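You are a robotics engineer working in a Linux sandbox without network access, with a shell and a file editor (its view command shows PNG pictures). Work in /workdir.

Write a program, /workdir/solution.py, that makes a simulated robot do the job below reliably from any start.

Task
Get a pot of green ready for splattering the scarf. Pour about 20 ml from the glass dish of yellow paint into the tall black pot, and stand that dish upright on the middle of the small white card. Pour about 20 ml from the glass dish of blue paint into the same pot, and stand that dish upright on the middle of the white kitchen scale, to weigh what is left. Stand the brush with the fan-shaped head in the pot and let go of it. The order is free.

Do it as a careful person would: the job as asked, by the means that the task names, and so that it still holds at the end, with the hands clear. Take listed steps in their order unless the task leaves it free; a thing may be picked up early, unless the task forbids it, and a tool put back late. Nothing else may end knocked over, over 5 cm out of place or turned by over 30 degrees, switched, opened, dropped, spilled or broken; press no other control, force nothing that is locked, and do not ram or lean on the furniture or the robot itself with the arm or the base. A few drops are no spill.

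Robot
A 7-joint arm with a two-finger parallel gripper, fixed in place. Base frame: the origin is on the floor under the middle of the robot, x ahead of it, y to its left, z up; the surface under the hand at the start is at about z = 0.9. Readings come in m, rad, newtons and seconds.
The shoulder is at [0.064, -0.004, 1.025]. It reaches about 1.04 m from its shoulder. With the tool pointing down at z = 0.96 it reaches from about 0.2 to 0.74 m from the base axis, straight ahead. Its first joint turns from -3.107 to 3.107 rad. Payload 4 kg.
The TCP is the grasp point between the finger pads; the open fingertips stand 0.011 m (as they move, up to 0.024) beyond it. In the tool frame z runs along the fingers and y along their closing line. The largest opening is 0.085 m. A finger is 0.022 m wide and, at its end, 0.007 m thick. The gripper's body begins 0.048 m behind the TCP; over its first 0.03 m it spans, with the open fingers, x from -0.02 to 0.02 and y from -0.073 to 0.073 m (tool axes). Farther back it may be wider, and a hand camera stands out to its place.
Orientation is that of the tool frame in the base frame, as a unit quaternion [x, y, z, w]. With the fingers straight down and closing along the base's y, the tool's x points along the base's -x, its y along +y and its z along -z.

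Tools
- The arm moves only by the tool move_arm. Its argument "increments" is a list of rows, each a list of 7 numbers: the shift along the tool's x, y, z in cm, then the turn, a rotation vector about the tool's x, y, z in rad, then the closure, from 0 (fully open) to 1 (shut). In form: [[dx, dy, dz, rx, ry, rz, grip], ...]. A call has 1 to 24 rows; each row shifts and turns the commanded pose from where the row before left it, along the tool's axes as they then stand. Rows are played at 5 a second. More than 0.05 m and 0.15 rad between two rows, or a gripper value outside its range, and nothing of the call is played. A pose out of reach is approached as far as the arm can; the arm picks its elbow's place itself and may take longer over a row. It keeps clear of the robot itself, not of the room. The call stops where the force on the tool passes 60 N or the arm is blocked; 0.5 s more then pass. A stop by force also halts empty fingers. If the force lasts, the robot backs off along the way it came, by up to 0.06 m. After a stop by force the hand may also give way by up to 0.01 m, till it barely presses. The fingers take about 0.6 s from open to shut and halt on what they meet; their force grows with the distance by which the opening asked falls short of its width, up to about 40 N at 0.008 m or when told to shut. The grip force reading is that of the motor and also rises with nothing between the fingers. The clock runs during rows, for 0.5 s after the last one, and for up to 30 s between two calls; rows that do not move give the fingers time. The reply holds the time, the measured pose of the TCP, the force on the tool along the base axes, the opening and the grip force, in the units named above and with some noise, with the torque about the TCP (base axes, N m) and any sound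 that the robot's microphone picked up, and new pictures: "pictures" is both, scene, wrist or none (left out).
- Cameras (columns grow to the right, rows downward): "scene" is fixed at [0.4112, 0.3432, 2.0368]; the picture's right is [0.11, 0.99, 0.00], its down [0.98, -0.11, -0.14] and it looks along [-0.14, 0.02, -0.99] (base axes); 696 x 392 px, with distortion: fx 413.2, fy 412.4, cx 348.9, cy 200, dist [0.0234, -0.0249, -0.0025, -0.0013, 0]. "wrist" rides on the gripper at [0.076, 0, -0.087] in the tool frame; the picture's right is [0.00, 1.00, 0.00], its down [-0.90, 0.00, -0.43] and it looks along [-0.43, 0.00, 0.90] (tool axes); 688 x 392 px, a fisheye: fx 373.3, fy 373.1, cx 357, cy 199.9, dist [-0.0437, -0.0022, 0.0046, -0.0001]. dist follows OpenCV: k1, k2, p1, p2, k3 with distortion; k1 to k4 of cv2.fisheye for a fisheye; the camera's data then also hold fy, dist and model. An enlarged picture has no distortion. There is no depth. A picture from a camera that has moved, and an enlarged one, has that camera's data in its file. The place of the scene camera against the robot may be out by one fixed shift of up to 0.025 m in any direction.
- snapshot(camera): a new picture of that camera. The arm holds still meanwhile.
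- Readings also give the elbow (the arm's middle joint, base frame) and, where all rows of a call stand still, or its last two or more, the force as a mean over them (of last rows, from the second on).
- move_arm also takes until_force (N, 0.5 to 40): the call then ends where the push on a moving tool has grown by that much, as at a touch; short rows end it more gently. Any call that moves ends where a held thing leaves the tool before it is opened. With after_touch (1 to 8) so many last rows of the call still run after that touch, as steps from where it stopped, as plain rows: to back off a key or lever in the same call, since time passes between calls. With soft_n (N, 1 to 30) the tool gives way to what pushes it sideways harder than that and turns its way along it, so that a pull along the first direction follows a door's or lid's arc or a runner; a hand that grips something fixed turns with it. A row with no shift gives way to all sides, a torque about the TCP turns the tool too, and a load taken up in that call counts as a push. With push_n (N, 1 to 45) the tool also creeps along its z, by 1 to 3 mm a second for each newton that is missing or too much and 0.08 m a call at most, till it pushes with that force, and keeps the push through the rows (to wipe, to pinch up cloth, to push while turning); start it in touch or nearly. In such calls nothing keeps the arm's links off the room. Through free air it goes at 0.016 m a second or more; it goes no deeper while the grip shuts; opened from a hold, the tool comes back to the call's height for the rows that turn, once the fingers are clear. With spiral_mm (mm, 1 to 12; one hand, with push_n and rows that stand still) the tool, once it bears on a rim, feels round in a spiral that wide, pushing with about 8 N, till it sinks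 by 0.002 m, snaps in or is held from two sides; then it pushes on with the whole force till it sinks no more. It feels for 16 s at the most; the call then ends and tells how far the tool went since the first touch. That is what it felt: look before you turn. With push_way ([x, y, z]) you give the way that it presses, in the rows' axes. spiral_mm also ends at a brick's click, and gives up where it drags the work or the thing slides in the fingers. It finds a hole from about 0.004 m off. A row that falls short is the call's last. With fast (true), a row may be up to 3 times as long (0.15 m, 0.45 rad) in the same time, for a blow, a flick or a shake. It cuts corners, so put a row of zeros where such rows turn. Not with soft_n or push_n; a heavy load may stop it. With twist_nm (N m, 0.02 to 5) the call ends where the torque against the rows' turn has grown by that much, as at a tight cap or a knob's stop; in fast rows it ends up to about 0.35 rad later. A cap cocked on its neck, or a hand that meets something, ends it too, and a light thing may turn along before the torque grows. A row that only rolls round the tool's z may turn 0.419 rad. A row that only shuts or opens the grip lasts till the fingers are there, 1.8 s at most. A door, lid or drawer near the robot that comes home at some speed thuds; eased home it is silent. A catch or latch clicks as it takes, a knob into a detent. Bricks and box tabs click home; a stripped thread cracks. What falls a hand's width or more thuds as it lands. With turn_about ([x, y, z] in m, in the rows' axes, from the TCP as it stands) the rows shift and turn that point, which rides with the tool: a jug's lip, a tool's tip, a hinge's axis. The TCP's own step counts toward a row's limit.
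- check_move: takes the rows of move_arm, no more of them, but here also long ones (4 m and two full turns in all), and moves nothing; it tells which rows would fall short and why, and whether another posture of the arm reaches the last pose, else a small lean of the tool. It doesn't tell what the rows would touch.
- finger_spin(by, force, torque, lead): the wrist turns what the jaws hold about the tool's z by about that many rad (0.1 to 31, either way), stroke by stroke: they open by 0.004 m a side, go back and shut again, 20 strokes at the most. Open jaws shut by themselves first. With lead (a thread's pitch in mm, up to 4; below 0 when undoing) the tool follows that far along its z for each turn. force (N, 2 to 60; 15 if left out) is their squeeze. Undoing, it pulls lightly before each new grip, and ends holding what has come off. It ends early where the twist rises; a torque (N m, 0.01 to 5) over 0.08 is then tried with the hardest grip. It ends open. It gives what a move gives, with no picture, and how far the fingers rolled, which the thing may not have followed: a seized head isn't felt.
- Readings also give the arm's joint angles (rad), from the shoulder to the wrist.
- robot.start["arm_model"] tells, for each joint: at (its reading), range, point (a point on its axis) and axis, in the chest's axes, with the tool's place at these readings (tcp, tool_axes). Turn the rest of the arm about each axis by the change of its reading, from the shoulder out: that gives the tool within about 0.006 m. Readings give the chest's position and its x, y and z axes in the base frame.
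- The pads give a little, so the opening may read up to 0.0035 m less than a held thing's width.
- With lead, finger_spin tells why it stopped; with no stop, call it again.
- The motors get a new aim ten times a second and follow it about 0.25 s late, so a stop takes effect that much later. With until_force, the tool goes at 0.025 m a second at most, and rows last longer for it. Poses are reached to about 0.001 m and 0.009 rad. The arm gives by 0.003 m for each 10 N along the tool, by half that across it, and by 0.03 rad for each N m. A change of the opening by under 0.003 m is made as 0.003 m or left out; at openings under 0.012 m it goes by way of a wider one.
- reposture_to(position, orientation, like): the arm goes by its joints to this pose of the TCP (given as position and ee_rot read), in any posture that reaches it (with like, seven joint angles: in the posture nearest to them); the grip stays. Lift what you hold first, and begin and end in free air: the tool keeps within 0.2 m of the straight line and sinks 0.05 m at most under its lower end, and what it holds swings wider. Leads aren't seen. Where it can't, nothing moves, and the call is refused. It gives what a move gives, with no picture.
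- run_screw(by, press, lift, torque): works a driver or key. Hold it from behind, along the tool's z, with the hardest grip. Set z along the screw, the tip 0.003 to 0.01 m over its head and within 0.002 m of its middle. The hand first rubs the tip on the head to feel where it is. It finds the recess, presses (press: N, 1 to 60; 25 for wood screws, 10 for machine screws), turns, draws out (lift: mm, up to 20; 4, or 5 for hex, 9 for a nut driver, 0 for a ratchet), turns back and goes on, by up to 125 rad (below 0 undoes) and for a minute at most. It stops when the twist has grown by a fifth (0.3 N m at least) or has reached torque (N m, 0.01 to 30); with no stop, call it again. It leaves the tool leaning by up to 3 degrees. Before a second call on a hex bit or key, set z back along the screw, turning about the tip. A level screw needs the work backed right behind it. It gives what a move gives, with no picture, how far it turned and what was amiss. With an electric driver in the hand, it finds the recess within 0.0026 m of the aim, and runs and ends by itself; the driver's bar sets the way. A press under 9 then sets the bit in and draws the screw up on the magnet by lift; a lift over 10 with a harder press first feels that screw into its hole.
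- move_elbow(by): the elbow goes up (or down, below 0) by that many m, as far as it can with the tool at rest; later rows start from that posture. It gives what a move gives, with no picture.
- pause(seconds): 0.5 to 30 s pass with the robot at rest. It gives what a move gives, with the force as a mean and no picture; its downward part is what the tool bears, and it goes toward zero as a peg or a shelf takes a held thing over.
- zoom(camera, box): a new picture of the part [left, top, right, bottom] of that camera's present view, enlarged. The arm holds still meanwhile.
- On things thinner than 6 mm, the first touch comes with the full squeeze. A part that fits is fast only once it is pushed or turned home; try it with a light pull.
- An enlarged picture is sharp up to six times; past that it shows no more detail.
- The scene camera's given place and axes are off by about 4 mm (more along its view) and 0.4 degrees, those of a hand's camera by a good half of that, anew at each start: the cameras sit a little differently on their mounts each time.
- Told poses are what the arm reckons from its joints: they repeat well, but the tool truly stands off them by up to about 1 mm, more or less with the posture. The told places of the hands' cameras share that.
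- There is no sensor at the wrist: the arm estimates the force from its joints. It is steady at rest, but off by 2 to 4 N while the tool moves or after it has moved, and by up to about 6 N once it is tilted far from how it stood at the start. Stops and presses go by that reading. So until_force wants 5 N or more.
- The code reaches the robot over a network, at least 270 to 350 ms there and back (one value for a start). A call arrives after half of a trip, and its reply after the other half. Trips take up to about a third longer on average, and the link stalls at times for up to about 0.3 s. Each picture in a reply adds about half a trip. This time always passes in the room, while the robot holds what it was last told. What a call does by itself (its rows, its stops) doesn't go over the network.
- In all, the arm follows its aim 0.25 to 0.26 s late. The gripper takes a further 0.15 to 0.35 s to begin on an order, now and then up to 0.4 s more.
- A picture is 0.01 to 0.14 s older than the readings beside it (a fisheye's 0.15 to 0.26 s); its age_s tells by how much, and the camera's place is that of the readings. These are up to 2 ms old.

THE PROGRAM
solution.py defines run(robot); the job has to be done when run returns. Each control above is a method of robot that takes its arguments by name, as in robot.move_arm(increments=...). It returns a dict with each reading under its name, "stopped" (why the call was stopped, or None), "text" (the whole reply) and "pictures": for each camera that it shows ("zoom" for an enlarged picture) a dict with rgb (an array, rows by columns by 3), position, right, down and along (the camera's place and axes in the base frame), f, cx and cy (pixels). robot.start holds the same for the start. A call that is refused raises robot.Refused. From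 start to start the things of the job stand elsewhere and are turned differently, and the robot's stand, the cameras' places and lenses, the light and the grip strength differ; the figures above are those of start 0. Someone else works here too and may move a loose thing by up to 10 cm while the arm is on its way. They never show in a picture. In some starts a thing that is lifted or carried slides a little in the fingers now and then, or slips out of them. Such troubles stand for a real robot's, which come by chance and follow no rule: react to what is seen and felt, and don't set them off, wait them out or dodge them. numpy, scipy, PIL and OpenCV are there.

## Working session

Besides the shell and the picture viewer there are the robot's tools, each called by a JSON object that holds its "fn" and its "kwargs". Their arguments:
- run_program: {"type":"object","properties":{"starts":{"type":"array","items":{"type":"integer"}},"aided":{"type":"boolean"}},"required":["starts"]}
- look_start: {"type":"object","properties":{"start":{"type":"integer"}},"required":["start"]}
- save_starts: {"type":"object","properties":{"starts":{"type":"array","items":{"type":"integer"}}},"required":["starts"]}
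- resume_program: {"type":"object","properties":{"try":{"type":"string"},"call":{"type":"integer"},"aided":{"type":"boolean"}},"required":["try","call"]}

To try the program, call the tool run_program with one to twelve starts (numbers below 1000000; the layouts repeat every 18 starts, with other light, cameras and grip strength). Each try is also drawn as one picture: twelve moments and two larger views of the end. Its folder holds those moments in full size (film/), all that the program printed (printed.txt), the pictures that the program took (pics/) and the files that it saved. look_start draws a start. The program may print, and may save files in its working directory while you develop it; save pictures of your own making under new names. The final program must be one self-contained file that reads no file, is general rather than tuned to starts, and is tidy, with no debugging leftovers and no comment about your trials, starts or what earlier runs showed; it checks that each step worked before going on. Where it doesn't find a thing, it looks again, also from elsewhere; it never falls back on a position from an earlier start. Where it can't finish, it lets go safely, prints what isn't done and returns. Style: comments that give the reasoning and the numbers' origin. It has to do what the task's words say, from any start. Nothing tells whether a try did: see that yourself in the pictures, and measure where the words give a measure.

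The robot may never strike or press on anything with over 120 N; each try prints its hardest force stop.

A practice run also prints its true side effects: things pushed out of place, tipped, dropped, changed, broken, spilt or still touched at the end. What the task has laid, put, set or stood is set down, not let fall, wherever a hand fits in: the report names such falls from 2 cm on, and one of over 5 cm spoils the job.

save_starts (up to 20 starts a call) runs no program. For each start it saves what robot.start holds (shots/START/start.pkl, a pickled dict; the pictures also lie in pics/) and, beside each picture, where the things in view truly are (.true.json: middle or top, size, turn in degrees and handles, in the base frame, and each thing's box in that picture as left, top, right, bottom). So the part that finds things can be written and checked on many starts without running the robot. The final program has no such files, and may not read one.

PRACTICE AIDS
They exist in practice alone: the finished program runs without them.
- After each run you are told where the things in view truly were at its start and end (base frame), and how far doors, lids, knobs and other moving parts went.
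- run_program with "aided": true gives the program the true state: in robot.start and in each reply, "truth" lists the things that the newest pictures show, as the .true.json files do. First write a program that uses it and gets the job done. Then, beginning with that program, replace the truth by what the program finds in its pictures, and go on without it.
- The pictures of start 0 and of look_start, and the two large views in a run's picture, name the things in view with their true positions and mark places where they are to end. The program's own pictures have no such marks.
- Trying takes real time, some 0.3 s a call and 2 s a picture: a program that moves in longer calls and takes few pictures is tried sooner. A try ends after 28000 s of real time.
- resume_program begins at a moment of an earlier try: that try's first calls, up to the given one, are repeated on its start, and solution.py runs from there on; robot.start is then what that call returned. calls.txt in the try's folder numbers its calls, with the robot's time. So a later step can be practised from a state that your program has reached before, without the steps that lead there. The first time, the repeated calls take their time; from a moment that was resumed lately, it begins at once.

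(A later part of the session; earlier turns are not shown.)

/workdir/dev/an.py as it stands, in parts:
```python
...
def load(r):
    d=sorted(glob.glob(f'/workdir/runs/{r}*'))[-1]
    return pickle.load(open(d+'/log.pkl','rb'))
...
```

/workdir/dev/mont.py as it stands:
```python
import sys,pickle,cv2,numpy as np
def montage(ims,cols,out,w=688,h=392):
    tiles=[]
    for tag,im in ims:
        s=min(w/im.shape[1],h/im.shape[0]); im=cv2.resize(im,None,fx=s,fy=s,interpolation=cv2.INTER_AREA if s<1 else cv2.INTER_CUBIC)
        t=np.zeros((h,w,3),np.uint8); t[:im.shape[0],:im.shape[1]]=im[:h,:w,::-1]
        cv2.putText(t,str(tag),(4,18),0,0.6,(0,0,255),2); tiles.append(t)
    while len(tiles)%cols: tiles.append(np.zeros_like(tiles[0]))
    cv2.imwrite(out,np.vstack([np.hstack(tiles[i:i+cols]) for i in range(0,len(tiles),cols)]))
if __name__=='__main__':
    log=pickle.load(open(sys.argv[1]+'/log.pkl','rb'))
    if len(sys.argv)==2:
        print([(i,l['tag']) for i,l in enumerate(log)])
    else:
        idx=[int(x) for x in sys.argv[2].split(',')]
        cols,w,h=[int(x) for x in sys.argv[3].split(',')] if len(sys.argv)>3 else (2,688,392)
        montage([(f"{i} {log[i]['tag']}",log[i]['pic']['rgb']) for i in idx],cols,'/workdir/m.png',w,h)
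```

```bash
cd /workdir/dev; cat e_job.py; cat z_rec.py; cat z_swap.py; cat an.py
```

```text
# ----------------------------------------------------------------- the job

LEAN = np.radians(20)         # makes the hand's camera look nearly straight down
CARRY_Z = POT_TOP + 0.065     # of the TCP: a held dish passes 3.5 cm over the pot
LOOK_Z = POT_TOP + 0.145      # of the TCP: the whole scale fits into the picture
CAMERA = np.array([0.076, 0.0, -0.087])
DISH_BOX = [220, 112, 500, 392]     # where a dish between the fingers shows in the picture
RIM_OVER_TCP = 0.006          # held any deeper, a dish makes the fingers curl round it
DOSE = 20e-6 / (np.pi * BORE_RADIUS ** 2)     # 20 ml, as a drop of the level: 7 mm
LOOKOUTS = [at_height(SHOULDER + radius * heading(np.radians(azimuth)), TABLE_Z)
            for radius in (0.55, 0.35, 0.72) for azimuth in (0, 45, 90, -45)]

# Seen from above, as rounded boxes: half length, half width, radius, and the top's height.
OUTLINES = {"pot": (0, 0, POT_RADIUS, POT_TOP),
            "yellow": (0, 0, DISH_RADIUS, SCALE_TOP + DISH_HEIGHT),
            "blue": (0, 0, DISH_RADIUS, SCALE_TOP + DISH_HEIGHT),
            "scale": (SCALE_SIZE[0] / 2, SCALE_SIZE[1] / 2, 0, SCALE_TOP)}


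def hand_balls(opening):
    """Balls that cover the hand: their x, y and z in the tool frame, and their radii."""
    half = opening / 2
    finger = [(0, half + 0.004, 0.008, 0.012), (0, half + 0.012, -0.018, 0.016),
              (0, 0.4 * half + 0.036, -0.052, 0.024)]
    body = [(0, 0, -0.100, 0.046), (0, 0, -0.150, 0.046), (-0.030, 0, -0.116, 0.036)]
    camera = [(0.085, 0, -0.100, 0.032), (0.050, 0, -0.110, 0.025)]
    return np.array(finger + [(x, -y, z, r) for x, y, z, r in finger] + body + camera)


def gap_beside(name, place, points):
    """How far points lie outside a thing's outline, seen from above."""
    half_length, half_width, radius, _ = OUTLINES[name]
    offsets = points - place.point
    along = np.maximum(np.abs(offsets @ heading(place.yaw)) - half_length, 0)
    across = np.maximum(np.abs(offsets @ heading(place.yaw + np.pi / 2)) - half_width, 0)
    return np.maximum(np.hypot(along, across) - radius, 0)


def look_pose(aim, turn=0.0):
    """The camera sees `aim` 11 degrees ahead: midway between the fingers and the picture's top."""
    yaw = outward(aim) + turn
    eye = tool_axes(yaw, LEAN) @ CAMERA
    tcp = aim - eye - (LOOK_Z + eye[2] - aim[2]) * np.tan(np.radians(11)) * heading(yaw)
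    radius = np.clip(apart(tcp, SHOULDER), 0.22, 0.65)      # the reach at this height
    return Pose(at_height(SHOULDER + radius * heading(outward(tcp)), LOOK_Z), yaw, LEAN)


class Job:
    """The steps of the task.  Each can be begun anew from wherever a trouble left it."""

    def __init__(self, robot):
        self.arm = Arm(robot)
        self.places = {}          # where each thing was last seen
        self.full = {}            # a dish's paint depth before any was poured
        self.tilts = {}           # how far a dish has been tilted over the pot
        self.dosed = set()
        self.taken_from = None    # the pose in which the present load was gripped
        self.rim = None           # a held dish's rim in the tool frame,
        self.level_lean = LEAN    # the lean at which it is level,
        self.eye_error = 0.0      # and by how much the camera sees it too high
        self.head = None          # a held brush's head in the tool frame

    # Finding things

    def note(self, picture, names):
        for name in names:
            place = FINDERS[name](picture)
            if place:
                self.places[name] = place

    def survey(self):
        start = self.arm.robot.start
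        for camera in ("scene", "wrist"):
            self.note(Picture(start["pictures"][camera], start, camera == "wrist"),
                      [name for name in FINDERS if name not in self.places])
        first = self.places.get("yellow")
        self.arm.unwind(look_pose(first.point if first else LOOKOUTS[0]))

    def hints(self, name):
        """Where a thing was last seen, where the scene camera has it, and then a search."""
        yield self.places.pop(name, None)
        yield FINDERS[name](self.arm.picture("scene"))
        for lookout in LOOKOUTS:
            self.arm.move(look_pose(lookout))
            yield FINDERS[name](self.arm.picture("wrist")) or FINDERS[name](self.arm.picture("scene"))

    def locate(self, name):
        """A thing's place, once the hand's camera has found it right where it was aimed."""
        for count, place in enumerate(self.hints(name)):
            for _ in range(3):
                if place is None:
                    break
                aim = place.point
                self.arm.move(look_pose(aim, turn=(0.0, 0.5, -0.5)[count % 3]))
                picture = self.arm.picture("wrist")
                place = FINDERS[name](picture)
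                if place and apart(place.point, aim) < 0.04:
                    self.note(picture, [other for other in OUTLINES if other != name and (
                        other not in self.places or apart(self.places[other].point, aim) < 0.3)])
                    self.places[name] = place
                    return place
        raise Lost(f"{name} is not to be found")

    def confirm(self, name):
        """A last look from where the hand is, in case the thing was moved while it came."""
        before, place = self.places[name], FINDERS[name](self.arm.picture("wrist"))
        if place is None:
            raise Trouble(f"{name} is no longer where it was")
        self.places[name] = place
        if apart(place.point, before.point) > 0.015 or abs(wrap(place.yaw - before.yaw)) > 0.15:
            raise Trouble(f"{name} has been moved")
        return place

    def floor_under(self, point):
        scale = self.places.get("scale")
        return SCALE_TOP if scale and gap_beside("scale", scale, point) == 0 else TABLE_Z

    # Choosing a pose

    def clearance(self, pose, opening):
        balls = hand_balls(opening)
        centres = pose.where(balls[:, :3])
        gaps = [np.hypot(gap_beside(name, place, centres),
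                         np.maximum(centres[:, 2] - OUTLINES[name][3], 0)) - balls[:, 3]
                for name, place in self.places.items()
                if name in OUTLINES and gap_beside(name, place, pose.point) > 0]
        return np.min(gaps, initial=1.0)

    def roomiest(self, poses, opening, way_there):
        """The pose that is in reach and leaves the hand most room; 2.5 cm is room enough.

        `poses` come in the order of liking, and `way_there` gives the way to one.
        """
        rooms = np.array([self.clearance(pose, opening) for pose in poses])
        liking = np.minimum(rooms, 0.025) - np.linspace(0, 0.008, len(poses))
        for i in np.argsort(-liking):
            if rooms[i] > -0.003 and self.arm.can_follow(way_there(poses[i])):
                return poses[i]
        raise Trouble("there is no room for the hand")

    def dish_pose(self, point, lean, pivot=(0.0, 0.0, 0.0)):
        """A dish is round, so the hand may come with any yaw."""
        turns = np.radians(sorted(range(-150, 151, 10), key=abs))
        return self.roomiest([Pose(point, outward(point) + turn, lean, 0.0, pivot) for turn in turns],
                             0.085, lambda pose: [self.over(pose), pose])

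    @staticmethod
    def over(pose):
        return pose.moved((CARRY_Z - pose.tcp[2]) * UP)

    # The dishes

    def gauge(self, colour):
        """Read how the dish sits between the fingers, and return its paint's depth."""
        pose = self.arm.pose
        expected = Rim(pose.where(self.rim) + self.eye_error * UP, pose.yaw, self.level_lean - pose.lean)
        for _ in range(2):
            picture = self.arm.picture("wrist", DISH_BOX)
            rim = fit_rim(picture, expected, free_pitch=bool(self.arm.load))
            if rim:
                self.rim = (rim.centre - self.eye_error * UP - pose.tcp) @ pose.axes * [1, 0, 1]
                self.level_lean = pose.lean + rim.pitch
                return paint_depth(picture, rim, colour)
        raise Trouble(f"the {colour} dish does not show between the fingers")

    def pick_dish(self, colour):
        dish = self.locate(colour)
        rim_z = self.floor_under(dish.point) + DISH_HEIGHT
        grasp = self.dish_pose(at_height(dish.point, rim_z - RIM_OVER_TCP), LEAN)
        self.arm.move(self.over(grasp))
        grasp = Pose(at_height(self.confirm(colour).point, grasp.point[2]), grasp.yaw, LEAN)
        self.arm.move(grasp.at(rim_z + 0.027), speed=0.15)      # the tips are 1 cm over the rim
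        if self.arm.feel(grasp, speed=0.025):
            raise Trouble("the fingers met something on their way down")
        # The dish stands at a known height, which tells the camera's error on its mount.
        self.rim, self.level_lean, self.eye_error = RIM_OVER_TCP * UP @ grasp.axes, self.arm.pose.lean, 0.0
        depth = self.gauge(colour)
        self.eye_error = self.arm.pose.where(self.rim)[2] - rim_z
        self.rim -= self.eye_error * UP @ grasp.axes * [1, 0, 1]
        if colour not in self.tilts:
            if depth is None:
                raise Trouble(f"the level of the {colour} paint cannot be read")
            self.full[colour] = depth
        self.taken_from = grasp
        self.arm.fingers(1.0, "dish")
        del self.places[colour]
        self.arm.move(self.over(grasp), speed=0.15)

    def pouring(self, pot, yaw, swing, tilt):
        """The dish tilted towards `yaw + swing`, about its lip on that side.

        The lip is 6 mm past the pot's middle, so paint that creeps down the glass
        before it drops falls inside too, and high enough for the level dish's foot.
        """
        level, way = tool_axes(yaw, self.level_lean), yaw + swing
        axes = Rotation.from_rotvec(tilt * heading(way + np.pi / 2)).as_matrix() @ level
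        return Pose.of(at_height(pot.point, POT_TOP + DISH_HEIGHT + 0.014) + 0.006 * heading(way),
                       axes, yaw, pivot=self.rim + DISH_RADIUS * heading(way) @ level)

    def pour(self, colour):
        self.gauge(colour)
        pot = self.locate("pot")
        rest = self.full[colour] + DOSE
        tilt = self.tilts.get(colour) or tilt_for(rest)
        # Tilting sideways keeps the wrist in reach.  For a far pot the hand points more
        # outwards, and the lip is chosen to one side, still well clear of the finger.
        for turn, swing in np.radians([(90, 0), (-90, 0), (65, 25), (-65, -25), (120, 0), (-120, 0)]):
            yaw = outward(pot.point) + turn
            if self.arm.can_follow([self.pouring(pot, yaw, swing, t) for t in (0.0, tilt + 0.15)]):
                break
        else:
            raise Trouble("the pot is out of reach for pouring")
        self.arm.move(self.pouring(pot, yaw, swing, 0.0))
        self.gauge(colour)
        for _ in range(3):
            pot = self.confirm("pot")
            self.arm.move(self.pouring(pot, yaw, swing, 0.0))
            self.tilts[colour] = tilt
            self.arm.move(self.pouring(pot, yaw, swing, tilt), spin=0.22)
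            self.arm.wait(5.0)        # the stream has died down by then
            self.arm.move(self.pouring(pot, yaw, swing, 0.0), spin=0.4)
            self.arm.wait(3.0)        # for the last drips, and for the level to settle
            depth = self.gauge(colour)
            # With its floor bare, a dish has no more to give.
            if depth is None or depth > rest - 0.15 * DOSE:
                break
            tilt += tilt_for(rest) - tilt_for(depth)
        self.dosed.add(colour)

    def set_down(self, pose):
        """Lower the load from 12 mm above `pose` until it bears on something, and let go."""
        self.arm.move(pose.moved(0.012 * UP), speed=0.15)
        if not self.arm.feel(pose.moved(-0.008 * UP)):
            raise Trouble("there is nothing to set it down on")
        self.arm.fingers(0.0)

    def middle_of(self, mark):
        place = self.locate(mark)
        return place.point + (PAN_SHIFT if mark == "scale" else 0.0) * heading(place.yaw)

    def stand_dish(self, colour, mark):
        middle = self.middle_of(mark)
        self.gauge(colour)
        foot = self.rim - DISH_HEIGHT * UP @ tool_axes(0.0, self.level_lean)
        stand = self.dish_pose(middle, self.level_lean, foot)
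        self.arm.move(self.over(stand))
        self.set_down(stand)
        self.places[colour] = Place(at_height(middle, middle[2] + 0.02))
        self.level_lean = self.arm.pose.lean
        depth = self.gauge(colour)
        self.arm.move(self.over(stand))
        return depth

    def use_dish(self, colour, mark):
        if not self.arm.load:
            self.pick_dish(colour)
        if colour not in self.dosed:
            self.pour(colour)
        depth = self.stand_dish(colour, mark)
        middle = self.middle_of(mark)
        dish = find_dish(self.arm.picture("wrist"), colour, middle[2])
        if dish is None or apart(dish.point, middle) > 0.012:
            raise Trouble(f"the {colour} dish is not on the middle of the {mark}")
        amount = f"{20 * (depth - self.full[colour]) / DOSE:.1f} ml" if depth else "about 20 ml"
        print(f"Poured {amount} of {colour}; the dish stands "
              f"{1000 * apart(dish.point, middle):.0f} mm from the middle of the {mark}.")

    # The brush

    def pick_brush(self):
        """Grip the handle near its tail, with the head on the camera's side.

        Then the fingers stay outside the pot, and leaning back turns the head down.
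        """
        def grasp(brush, yaw, lean, from_tail):
            spot = brush.point + (from_tail - BRUSH_LENGTH / 2) * heading(brush.yaw)
            return Pose(at_height(spot, TABLE_Z), yaw + wrap(brush.yaw - yaw), lean,
                        pivot=(0.0, 0.0, 0.023))      # the tips of nearly shut fingers

        def lookout(pose):
            return Pose(at_height(brush.point, CARRY_Z + 0.01), pose.yaw, np.radians(12))

        brush = self.locate("brush")
        turn = wrap(brush.yaw - outward(brush.point))
        turns = [turn] if abs(turn) < 2.6 else [turn, turn - np.sign(turn) * 2 * np.pi]
        pose = self.roomiest([grasp(brush, outward(brush.point) + turn, lean, from_tail)
                              for turn in turns for from_tail in (0.035, 0.022, 0.048)
                              for lean in np.radians([12, 0, -12])],
                             0.034, lambda pose: [lookout(pose), self.over(pose), pose])
        from_tail = BRUSH_LENGTH / 2 - apart(pose.point, brush.point)
        self.arm.move(lookout(pose))
        brush = self.confirm("brush")
        pose = grasp(brush, pose.yaw, pose.lean, from_tail)
        self.arm.grip = 0.6           # 34 mm open, so the tips hardly sink as they shut
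        self.arm.move(self.over(pose))
        self.arm.move(pose.at(TABLE_Z + 0.018), speed=0.15)
        # The handle is only 7 mm thick, so the table is felt for; beyond its edge there is none.
        touched = self.arm.feel(pose.at(TABLE_Z - 0.005))
        self.arm.move(self.arm.pose.moved(0.002 * UP) if touched else pose.at(TABLE_Z + 0.003))
        self.taken_from = self.arm.pose
        head = brush.point + BRUSH_LENGTH / 2 * heading(brush.yaw)
        self.head = (head - self.arm.pose.tcp) @ self.arm.pose.axes * [1, 0, 1]
        self.arm.fingers(1.0, "brush")
        self.arm.move(self.over(pose), speed=0.15)

    def way_into_pot(self, pot, turn, radius):
        """Turn the brush head down, nearer the robot if need be, and bring it into the pot.

        It ends 12 degrees off upright with its head off the middle, which is
        near to how it will lean on the rim, so that it hardly moves when let go.
        """
        yaw, flat = outward(pot.point) + turn, self.taken_from.lean
        turning = SHOULDER + min(radius, apart(pot.point, SHOULDER)) * heading(outward(pot.point))
        heads = [at_height(turning, POT_TOP + 0.035)] + [
            at_height(pot.point, z) + ahead * heading(yaw) for z, ahead in (
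                (POT_TOP + 0.025, -0.008), (POT_FLOOR + 0.05, 0.009), (POT_FLOOR - 0.010, 0.020))]
        return [Pose(heads[0], yaw, flat, pivot=self.head)] + [
            Pose(head, yaw, flat - np.radians(78), pivot=self.head) for head in heads]

    def stand_brush(self):
        if not self.arm.load:
            self.pick_brush()
        pot = self.locate("pot")
        ways = (self.way_into_pot(pot, turn, radius) for radius in (0.46, 0.38)
                for turn in np.radians([-120, 120, -90, 90, -150, 150]))
        way = next((way for way in ways if self.arm.can_follow(way)), None)
        if way is None:
            raise Trouble("the pot is out of reach for the brush")
        flat, upright, above, inside, bottom = way
        for pose in (flat, upright, above):
            self.arm.move(pose)
        self.arm.move(inside, speed=0.08)
        touched = self.arm.feel(bottom, speed=0.02)
        if not touched or abs(self.arm.pose.where(self.head)[2] - POT_FLOOR) > 0.012:
            raise Trouble("the brush does not come down on the pot's floor")
        if not wall_hides_handle(self.arm.picture("wrist"), pot):
            raise Trouble("the brush is not inside the pot")
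        self.arm.fingers(0.3)
        self.arm.wait(1.0)
        back = self.arm.pose.moved(-0.08 * self.arm.pose.axes[:, 2])
        self.arm.move(back, speed=0.1)
        self.arm.grip = 0.0
        self.arm.move(back.at(LOOK_Z))
        self.arm.move(Pose(at_height(upright.point, LOOK_Z), back.yaw, back.lean))
        self.arm.move(look_pose(pot.point))
        if not handle_in_mouth(self.arm.picture("wrist"), pot):
            raise Trouble("the brush does not stand in the pot")
        print("The brush stands in the pot.")

    # Getting out of trouble

    def back_off(self):
        """Straight up to free air, with a dish level again; empty fingers open only there."""
        pose, load = self.arm.pose, self.arm.load
        lowest = pose.where(self.head)[2] if load == "brush" else pose.tcp[2] - 0.03
        rise = max(CARRY_Z - 0.03 - lowest, 0.0)
        self.arm.move(Pose(pose.tcp + rise * UP, pose.yaw,
                           self.level_lean if load == "dish" else pose.lean), speed=0.12)
        if not load:
            self.arm.fingers(0.0)

    def put_back(self):
        if self.arm.load:
            self.arm.move(self.over(self.taken_from))
            self.set_down(self.taken_from)
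            self.arm.move(self.over(self.taken_from))

    def attempt(self, step, *arguments, tries=6):
        """Do a step, beginning it anew after a trouble; tell whether it got done."""
        for count in range(tries):
            try:
                if count:
                    self.back_off()
                step(*arguments)
                return True
            except Trouble as trouble:
                print(f"Trouble: {trouble}.")
                if isinstance(trouble, Lost):
                    break
        return False


def run(robot):
    job = Job(robot)
    job.attempt(job.survey, tries=1)
    # The brush comes last, as it would stand in the way of pouring.
    steps = (("pouring the yellow and standing its dish on the card", job.use_dish, "yellow", "card"),
             ("pouring the blue and standing its dish on the scale", job.use_dish, "blue", "scale"),
             ("standing the brush in the pot", job.stand_brush))
    for what, step, *arguments in steps:
        if not job.attempt(step, *arguments):
            print(f"Not done: {what}.")
            job.attempt(job.back_off, tries=2)
            job.attempt(job.put_back, tries=3)


# ---- development only: record every call
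import pickle, time, traceback
_run = run
class _Rec:
    def __init__(s, robot):
        s._r = robot; s.start = robot.start; s.Refused = robot.Refused; s.log = [dict(name='start', kw={}, rep=robot.start, at='')]
    def __getattr__(s, name):
        f = getattr(s._r, name)
        def g(**kw):
            at = '>'.join('%s:%d' % (x.name, x.lineno) for x in traceback.extract_stack()[:-1] if x.name not in ('call', 'attempt', 'run', '<module>', 'glide') and 'solution' in x.filename)
            rep = f(**kw)
            s.log.append(dict(name=name, kw=kw, rep=rep, at=at))
            return rep
        return g
_gauge = Job.gauge
def _g(self, colour):
    d = _gauge(self, colour)
    print('  gauge t=%.0f %s %s rim %s lean %.1f depth %s' % (self.arm.reading['clock'], traceback.extract_stack()[-2].name, colour, np.round(self.rim * 1000, 1), np.degrees(self.level_lean), d and round(d * 1000, 1)))
    return d
Job.gauge = _g
def run(robot):
    r = _Rec(robot)
    try:
        _run(r)
        for e in r.log[::-1]:
            t = [t for t in e['rep'].get('truth') or [] if t['name'] == 'kitchen scale pan']
            if t: break
        pic = Picture(robot.start['pictures']['scene'], robot.start, False)
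        sc = find_scale(Picture(r.snapshot(camera='scene')['pictures']['scene'], r.log[-2]['rep'] if 'elbow' in r.log[-2]['rep'] else robot.start, False)) or find_scale(pic)
        if sc:
            u, v = pic.pixels(sc.point)
            r.zoom(camera='scene', box=[int(max(u - 60, 0)), int(max(v - 60, 0)), int(min(u + 60, 696)), int(min(v + 60, 392))])
    finally:
        pickle.dump(r.log, open('log.pkl', 'wb'))
_use = Job.use_dish
Job.use_dish = lambda self, colour, mark: _use(self, colour, 'card' if mark == 'scale' else 'scale')
import sys,pickle,glob,numpy as np,cv2
from scipy.spatial.transform import Rotation
from mont import montage
def load(r):
    d=sorted(glob.glob(f'/workdir/runs/{r}*'))[-1]
    return pickle.load(open(d+'/log.pkl','rb'))
SH={'yellow paint dish':'Y','blue paint dish':'B','brush pot':'P','blank gift card':'C','kitchen scale pan':'S','fan brush':'F'}
if __name__=='__main__':
    log=load(sys.argv[1]); mode=sys.argv[2]
    if mode=='calls':
        lo,hi=(int(sys.argv[3]),int(sys.argv[4])) if len(sys.argv)>3 else (0,9999)
        prev={}
        for i,e in enumerate(log):
            r=e['rep']; s='%3d %-9s'%(i,e['name'][:9])
            if 'position' in r:
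                R=Rotation.from_quat(r['ee_rot']).as_matrix()
                s+=' t%5.1f %s y%4.0f l%5.1f op%.4f g%4.1f Fz%4.1f'%(r['clock'],np.array(r['position']),np.degrees(np.arctan2(R[0,1],-R[1,1])),np.degrees(np.arctan2(R[2,0],-R[2,2])),r['opening'],r['gripper_force'],r['ft_force'][2])
            s+=' '+'>'.join(x.split(':')[0] for x in e['at'].split('>')[1:])
            if r.get('stopped'): s+=' STOP '+r['stopped'][:40]
            if e['name']=='check_move' and 'short' in r['text']: s+=' '+r['text'][:90]
            for t in r.get('truth') or []:
                if t['name'] in SH:
                    v=(tuple(t.get('centre',t.get('top'))),t.get('tilt'))
                    if prev.get(t['name'])!=v and t['name'] in prev: s+=' %s%s/%s'%(SH[t['name']],list(v[0]),v[1])
                    prev[t['name']]=v
            if lo<=i<=hi: print(s)
    else:
        idx=[i for i,e in enumerate(log) if e['rep'].get('pictures')] if sys.argv[3]=='all' else [int(x) for x in sys.argv[3].split(',')]
        cols,w,h=[int(x) for x in sys.argv[4].split(',')] if len(sys.argv)>4 else (5,344,196)
        montage([('%d %s'%(i,log[i]['at'].split('>')[-2].split(':')[0] if '>' in log[i]['at'] else ''),list(log[i]['rep']['pictures'].values())[-1]['rgb']) for i in idx],cols,'/workdir/m.png',w,h)
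```

```bash
cd /workdir/dev; python3 an.py 007_start2 calls 36 62; cat ../runs/007_start2/printed.txt | head -60; ls ../runs; sed -n 44,54p ../runs/007_start2/calls.txt | cut -c1-600
```

```text
 36 move_arm  t 81.4 [0.1231 0.5778 1.0905] y  84 l 21.9 op0.0848 g 0.0 Fz-2.0 >use_dish>stand_dish>move
 37 move_arm  t 83.4 [0.1014 0.454  1.1697] y  85 l 20.1 op0.0852 g 0.1 Fz-1.5 >use_dish>middle_of>locate>move
 38 snapshot  >use_dish>middle_of>locate>picture
 39 snapshot  >use_dish>picture
 40 move_arm  t 86.9 [0.2526 0.4025 1.1697] y  65 l 20.0 op0.0852 g 0.1 Fz 0.1 >use_dish>pick_dish>locate>move
 41 snapshot  >use_dish>pick_dish>locate>picture
 42 check_mov >use_dish>pick_dish>dish_pose>roomiest>can_follow
 43 move_arm  t 91.3 [0.298  0.504  1.0892] y  15 l 19.9 op0.0852 g 0.1 Fz 0.2 >use_dish>pick_dish>move
 44 snapshot  >use_dish>pick_dish>confirm>picture
 45 move_arm  t 94.1 [0.2985 0.5039 0.9628] y  15 l 19.9 op0.0848 g 0.1 Fz 0.5 >use_dish>pick_dish>move
 46 move_arm  t 97.2 [0.2988 0.5038 0.9309] y  15 l 20.1 op0.0848 g 0.0 Fz 0.9 >use_dish>pick_dish>feel
 47 zoom      >use_dish>pick_dish>_g>gauge>picture
 48 move_arm  t100.1 [0.2988 0.5037 0.9314] y  15 l 20.1 op0.0680 g38.0 Fz 0.3 >use_dish>pick_dish>fingers B[0.3, 0.504, 0.918]/0
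 49 move_arm  t102.6 [0.2989 0.5038 1.0836] y  15 l 20.3 op0.0548 g 2.3 Fz-0.2 >use_dish>pick_dish>move STOP stopped in row 9: the held thing left th B[0.293, 0.53, 0.933]/87
 50 move_arm  t104.0 [0.2992 0.5044 1.0907] y  15 l 20.3 op0.0000 g30.3 Fz-0.8 move
 51 move_arm  t106.3 [0.2992 0.5043 1.0904] y  15 l 20.3 op0.0852 g 0.1 Fz-0.7 fingers
 52 snapshot  >use_dish>pick_dish>locate>hints>picture
 53 move_arm  t111.3 [0.311  0.5301 1.1696] y  99 l 20.0 op0.0852 g 0.0 Fz-2.0 >use_dish>pick_dish>locate>move
 54 snapshot  >use_dish>pick_dish>locate>picture
 55 check_mov >use_dish>pick_dish>dish_pose>roomiest>can_follow
 56 move_arm  t115.3 [0.2872 0.6242 1.0906] y  60 l 20.0 op0.0852 g 0.1 Fz 0.0 >use_dish>pick_dish>move
 57 snapshot  >use_dish>pick_dish>confirm>picture
 58 move_arm  t118.1 [0.2896 0.629  0.9631] y  60 l 20.0 op0.0852 g 0.0 Fz-1.5 >use_dish>pick_dish>move
 59 move_arm  t121.2 [0.2898 0.6284 0.9298] y  60 l 20.0 op0.0852 g 0.0 Fz-1.9 >use_dish>pick_dish>feel
 60 zoom      >use_dish>pick_dish>_g>gauge>picture
 61 zoom      >use_dish>pick_dish>_g>gauge>picture
 62 move_arm  t125.3 [0.2892 0.6281 1.09  ] y  60 l 20.0 op0.0852 g 0.0 Fz-1.8 move
  gauge t=23 pick_dish yellow rim [-1.9  0.  -2. ] lean 19.9 depth 13.6
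  gauge t=28 pour yellow rim [-1.1 -0.  -4.8] lean 20.8 depth 13.3
  gauge t=37 pour yellow rim [-0.5 -0.  -5. ] lean 19.9 depth 13.9
  gauge t=60 pour yellow rim [-0.3 -0.  -4.9] lean 20.7 depth 20.4
  gauge t=66 stand_dish yellow rim [ 0.2 -0.  -4.2] lean 21.9 depth 20.4
  gauge t=79 stand_dish yellow rim [ 0.6 -0.  -4.9] lean 21.9 depth 21.1
Poured 21.3 ml of yellow; the dish stands 1 mm from the middle of the scale.
  gauge t=97 pick_dish blue rim [-0.8  0.  -1.5] lean 20.1 depth 12.1
Trouble: the dish is not in the fingers.
Trouble: the blue dish does not show between the fingers.
Trouble: the blue dish does not show between the fingers.
Trouble: blue has been moved.
Trouble: blue has been moved.
Trouble: blue has been moved.
Not done: pouring the blue and standing its dish on the scale.
DBG wall 1.0 0.6434668
DBG mouth 26 37 514
The brush stands in the pot.
002_start0
003_start2
003_start4
004_start0
005_start12
006_start0
007_start1
007_start2
007_start3
007_start4
44 91.7 s snapshot
45 94.1 s move_arm
46 97.2 s move_arm
47 97.5 s zoom
48 100.1 s move_arm
49 102.6 s move_arm
50 104.0 s move_arm
51 106.3 s move_arm
52 106.6 s snapshot
53 111.3 s move_arm
54 111.6 s snapshot
```

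```bash
cd /workdir/dev; for s in 1 3 4; do echo == $s; cat ../runs/007_start$s/printed.txt; done; python3 - <<'E'
from an import *
ims=[]
for r in ['006_start0','007_start1','007_start2','007_start3','007_start4']:
    log=load(r)
    e=log[-1]
    if e['name']=='zoom': ims.append((r,e['rep']['pictures']['zoom']['rgb']))
    c=[i for i,e in enumerate(log) if e['name']=='snapshot' and e['at'].split('>')[-2].startswith('use_dish')]
    for i in c[:1]: ims.append((r+' %d'%i,log[i]['rep']['pictures']['wrist']['rgb']))
montage(ims,3,'/workdir/m.png',688,392)
E
```

```text
== 1
  gauge t=23 pick_dish yellow rim [ 1.2 -0.  -4.5] lean 20.0 depth 13.6
  gauge t=28 pour yellow rim [ 0.5 -0.  -4.2] lean 20.5 depth 13.6
  gauge t=37 pour yellow rim [ 0.6  0.  -4.5] lean 20.3 depth 13.9
  gauge t=60 pour yellow rim [ 0.2 -0.  -4.6] lean 19.4 depth 19.3
  gauge t=83 pour yellow rim [ 1.9 -0.  -3.9] lean 19.4 depth 21.8
  gauge t=88 stand_dish yellow rim [ 2.  -0.  -3.7] lean 19.4 depth 22.0
  gauge t=101 stand_dish yellow rim [ 2.1 -0.  -4.2] lean 19.1 depth 21.8
Poured 23.3 ml of yellow; the dish stands 3 mm from the middle of the scale.
  gauge t=119 pick_dish blue rim [ 1.   0.  -5.1] lean 19.9 depth 12.3
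  gauge t=124 pour blue rim [ 0.7 -0.  -4.8] lean 19.0 depth 12.4
  gauge t=133 pour blue rim [ 0.6  0.  -5.4] lean 19.6 depth 12.2
  gauge t=154 pour blue rim [ 0.8  0.  -5.2] lean 20.3 depth 19.2
  gauge t=163 stand_dish blue rim [-0.8 -0.  -4.9] lean 19.4 depth 19.5
Trouble: there is nothing to set it down on.
  gauge t=179 stand_dish blue rim [-0.8 -0.  -4.2] lean 20.8 depth 19.4
  gauge t=193 stand_dish blue rim [-2.1 -0.  -5.7] lean 20.5 depth 19.5
Poured 20.5 ml of blue; the dish stands 3 mm from the middle of the card.
DBG wall 1.0 0.37686664
DBG mouth 30 43 524
The brush stands in the pot.
== 3
  gauge t=21 pick_dish yellow rim [ 2.2 -0.  -7. ] lean 20.1 depth 13.3
  gauge t=27 pour yellow rim [ 1.2 -0.  -3.4] lean 21.9 depth 12.9
  gauge t=35 pour yellow rim [ 1.3 -0.  -4.2] lean 21.3 depth 14.2
  gauge t=58 pour yellow rim [ 1.5  0.  -4.2] lean 21.2 depth 19.2
  gauge t=81 pour yellow rim [ 1.4 -0.  -4.6] lean 20.2 depth 19.7
  gauge t=85 stand_dish yellow rim [ 2.  -0.  -4.4] lean 20.8 depth 19.9
Trouble: there is nothing to set it down on.
  gauge t=102 stand_dish yellow rim [ 1.1 -0.  -5.7] lean 19.8 depth 20.3
  gauge t=116 stand_dish yellow rim [ 1.3 -0.  -5.3] lean 19.9 depth 20.4
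Poured 20.2 ml of yellow; the dish stands 2 mm from the middle of the scale.
  gauge t=134 pick_dish blue rim [ 3.6  0.  -6.1] lean 20.1 depth 12.1
  gauge t=140 pour blue rim [ 3.2 -0.  -4.6] lean 19.4 depth 12.2
  gauge t=149 pour blue rim [ 2.5 -0.  -4. ] lean 19.7 depth 12.1
  gauge t=171 pour blue rim [ 3.7 -0.  -3.8] lean 21.5 depth 18.2
  gauge t=179 stand_dish blue rim [ 3.4 -0.  -7. ] lean 20.8 depth 18.1
  gauge t=193 stand_dish blue rim [ 3.6 -0.  -7.7] lean 20.6 depth 18.8
Poured 19.1 ml of blue; the dish stands 3 mm from the middle of the card.
DBG wall 1.0 0.36278623
DBG mouth 27 36 515
The brush stands in the pot.
== 4
  gauge t=24 pick_dish yellow rim [ 2.9  0.  -7.2] lean 20.1 depth 13.5
  gauge t=28 pour yellow rim [ 2.   0.  -3.5] lean 21.1 depth 13.5
  gauge t=37 pour yellow rim [ 1.9 -0.  -4.7] lean 21.1 depth 13.9
  gauge t=59 pour yellow rim [ 2.3  0.  -3.7] lean 20.9 depth 19.0
  gauge t=82 pour yellow rim [ 2.4  0.  -4. ] lean 20.9 depth 20.9
  gauge t=87 stand_dish yellow rim [ 1.2  0.  -4.2] lean 19.7 depth 20.7
  gauge t=100 stand_dish yellow rim [ 0.5  0.  -4.8] lean 19.9 depth 20.4
Poured 19.6 ml of yellow; the dish stands 3 mm from the middle of the scale.
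  gauge t=118 pick_dish blue rim [ 3.6 -0.  -7.8] lean 19.9 depth 12.1
  gauge t=123 pour blue rim [ 1.5  0.  -4.1] lean 19.2 depth 12.2
  gauge t=132 pour blue rim [ 2.4 -0.  -3.7] lean 19.9 depth 11.8
  gauge t=153 pour blue rim [ 2.7 -0.  -4. ] lean 20.8 depth 18.9
  gauge t=161 stand_dish blue rim [ 2.7  0.  -3.8] lean 21.1 depth 18.6
  gauge t=175 stand_dish blue rim [ 3.   0.  -4.3] lean 20.9 depth 18.8
Poured 19.1 ml of blue; the dish stands 3 mm from the middle of the card.
Trouble: the brush does not come down on the pot's floor.
Trouble: move_arm was refused: row 1 steps farther than a row can; nothing moved.
Trouble: move_arm was refused: row 1 steps farther than a row can; nothing moved.
Trouble: move_arm was refused: row 1 steps farther than a row can; nothing moved.
Trouble: the arm does not get to its pose.
Trouble: move_arm was refused: row 1 steps farther than a row can; nothing moved.
Not done: standing the brush in the pot.
Trouble: the arm does not get to its pose.
Trouble: the arm does not get to its pose.
Trouble: move_arm was refused: row 1 steps farther than a row can; nothing moved.
Trouble: the arm does not get to its pose.
Trouble: the arm does not get to its pose.Traceback (most recent call last):
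  File "<stdin>", line 7, in <module>
IndexError: list index out of range
```

View /workdir/m.png

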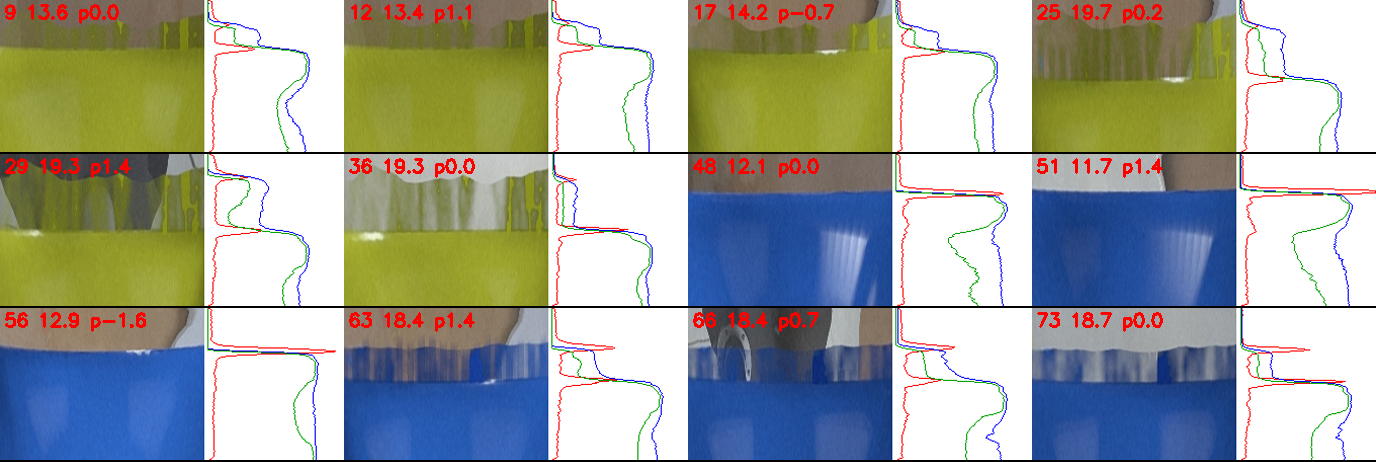

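```bash
cd /workdir/dev; cat mont.py; python3 - <<'E'
from an import *
ims=[]
for r in ['006_start0','007_start1','007_start2','007_start3','007_start4']:
    log=load(r)
    e=log[-1]
    if e['name']=='zoom': ims.append((r,e['rep']['pictures']['zoom']['rgb']))
    c=[i for i,e in enumerate(log) if e['name']=='snapshot' and '>' in e['at'] and e['at'].split('>')[-2].startswith('use_dish')]
    for i in c[:1]: ims.append((r+' %d'%i,log[i]['rep']['pictures']['wrist']['rgb']))
montage(ims,3,'/workdir/m.png',600,342)
E
```

```text
import sys,pickle,cv2,numpy as np
def montage(ims,cols,out,w=688,h=392):
    tiles=[]
    for tag,im in ims:
        s=min(w/im.shape[1],h/im.shape[0]); im=cv2.resize(im,None,fx=s,fy=s,interpolation=cv2.INTER_AREA if s<1 else cv2.INTER_CUBIC)
        t=np.zeros((h,w,3),np.uint8); t[:im.shape[0],:im.shape[1]]=im[:h,:w,::-1]
        cv2.putText(t,str(tag),(4,18),0,0.6,(0,0,255),2); tiles.append(t)
    while len(tiles)%cols: tiles.append(np.zeros_like(tiles[0]))
    cv2.imwrite(out,np.vstack([np.hstack(tiles[i:i+cols]) for i in range(0,len(tiles),cols)]))
if __name__=='__main__':
    log=pickle.load(open(sys.argv[1]+'/log.pkl','rb'))
    if len(sys.argv)==2:
        print([(i,l['tag']) for i,l in enumerate(log)])
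    else:
        idx=[int(x) for x in sys.argv[2].split(',')]
        cols,w,h=[int(x) for x in sys.argv[3].split(',')] if len(sys.argv)>3 else (2,688,392)
        montage([(f"{i} {log[i]['tag']}",log[i]['pic']['rgb']) for i in idx],cols,'/workdir/m.png',w,h)
```

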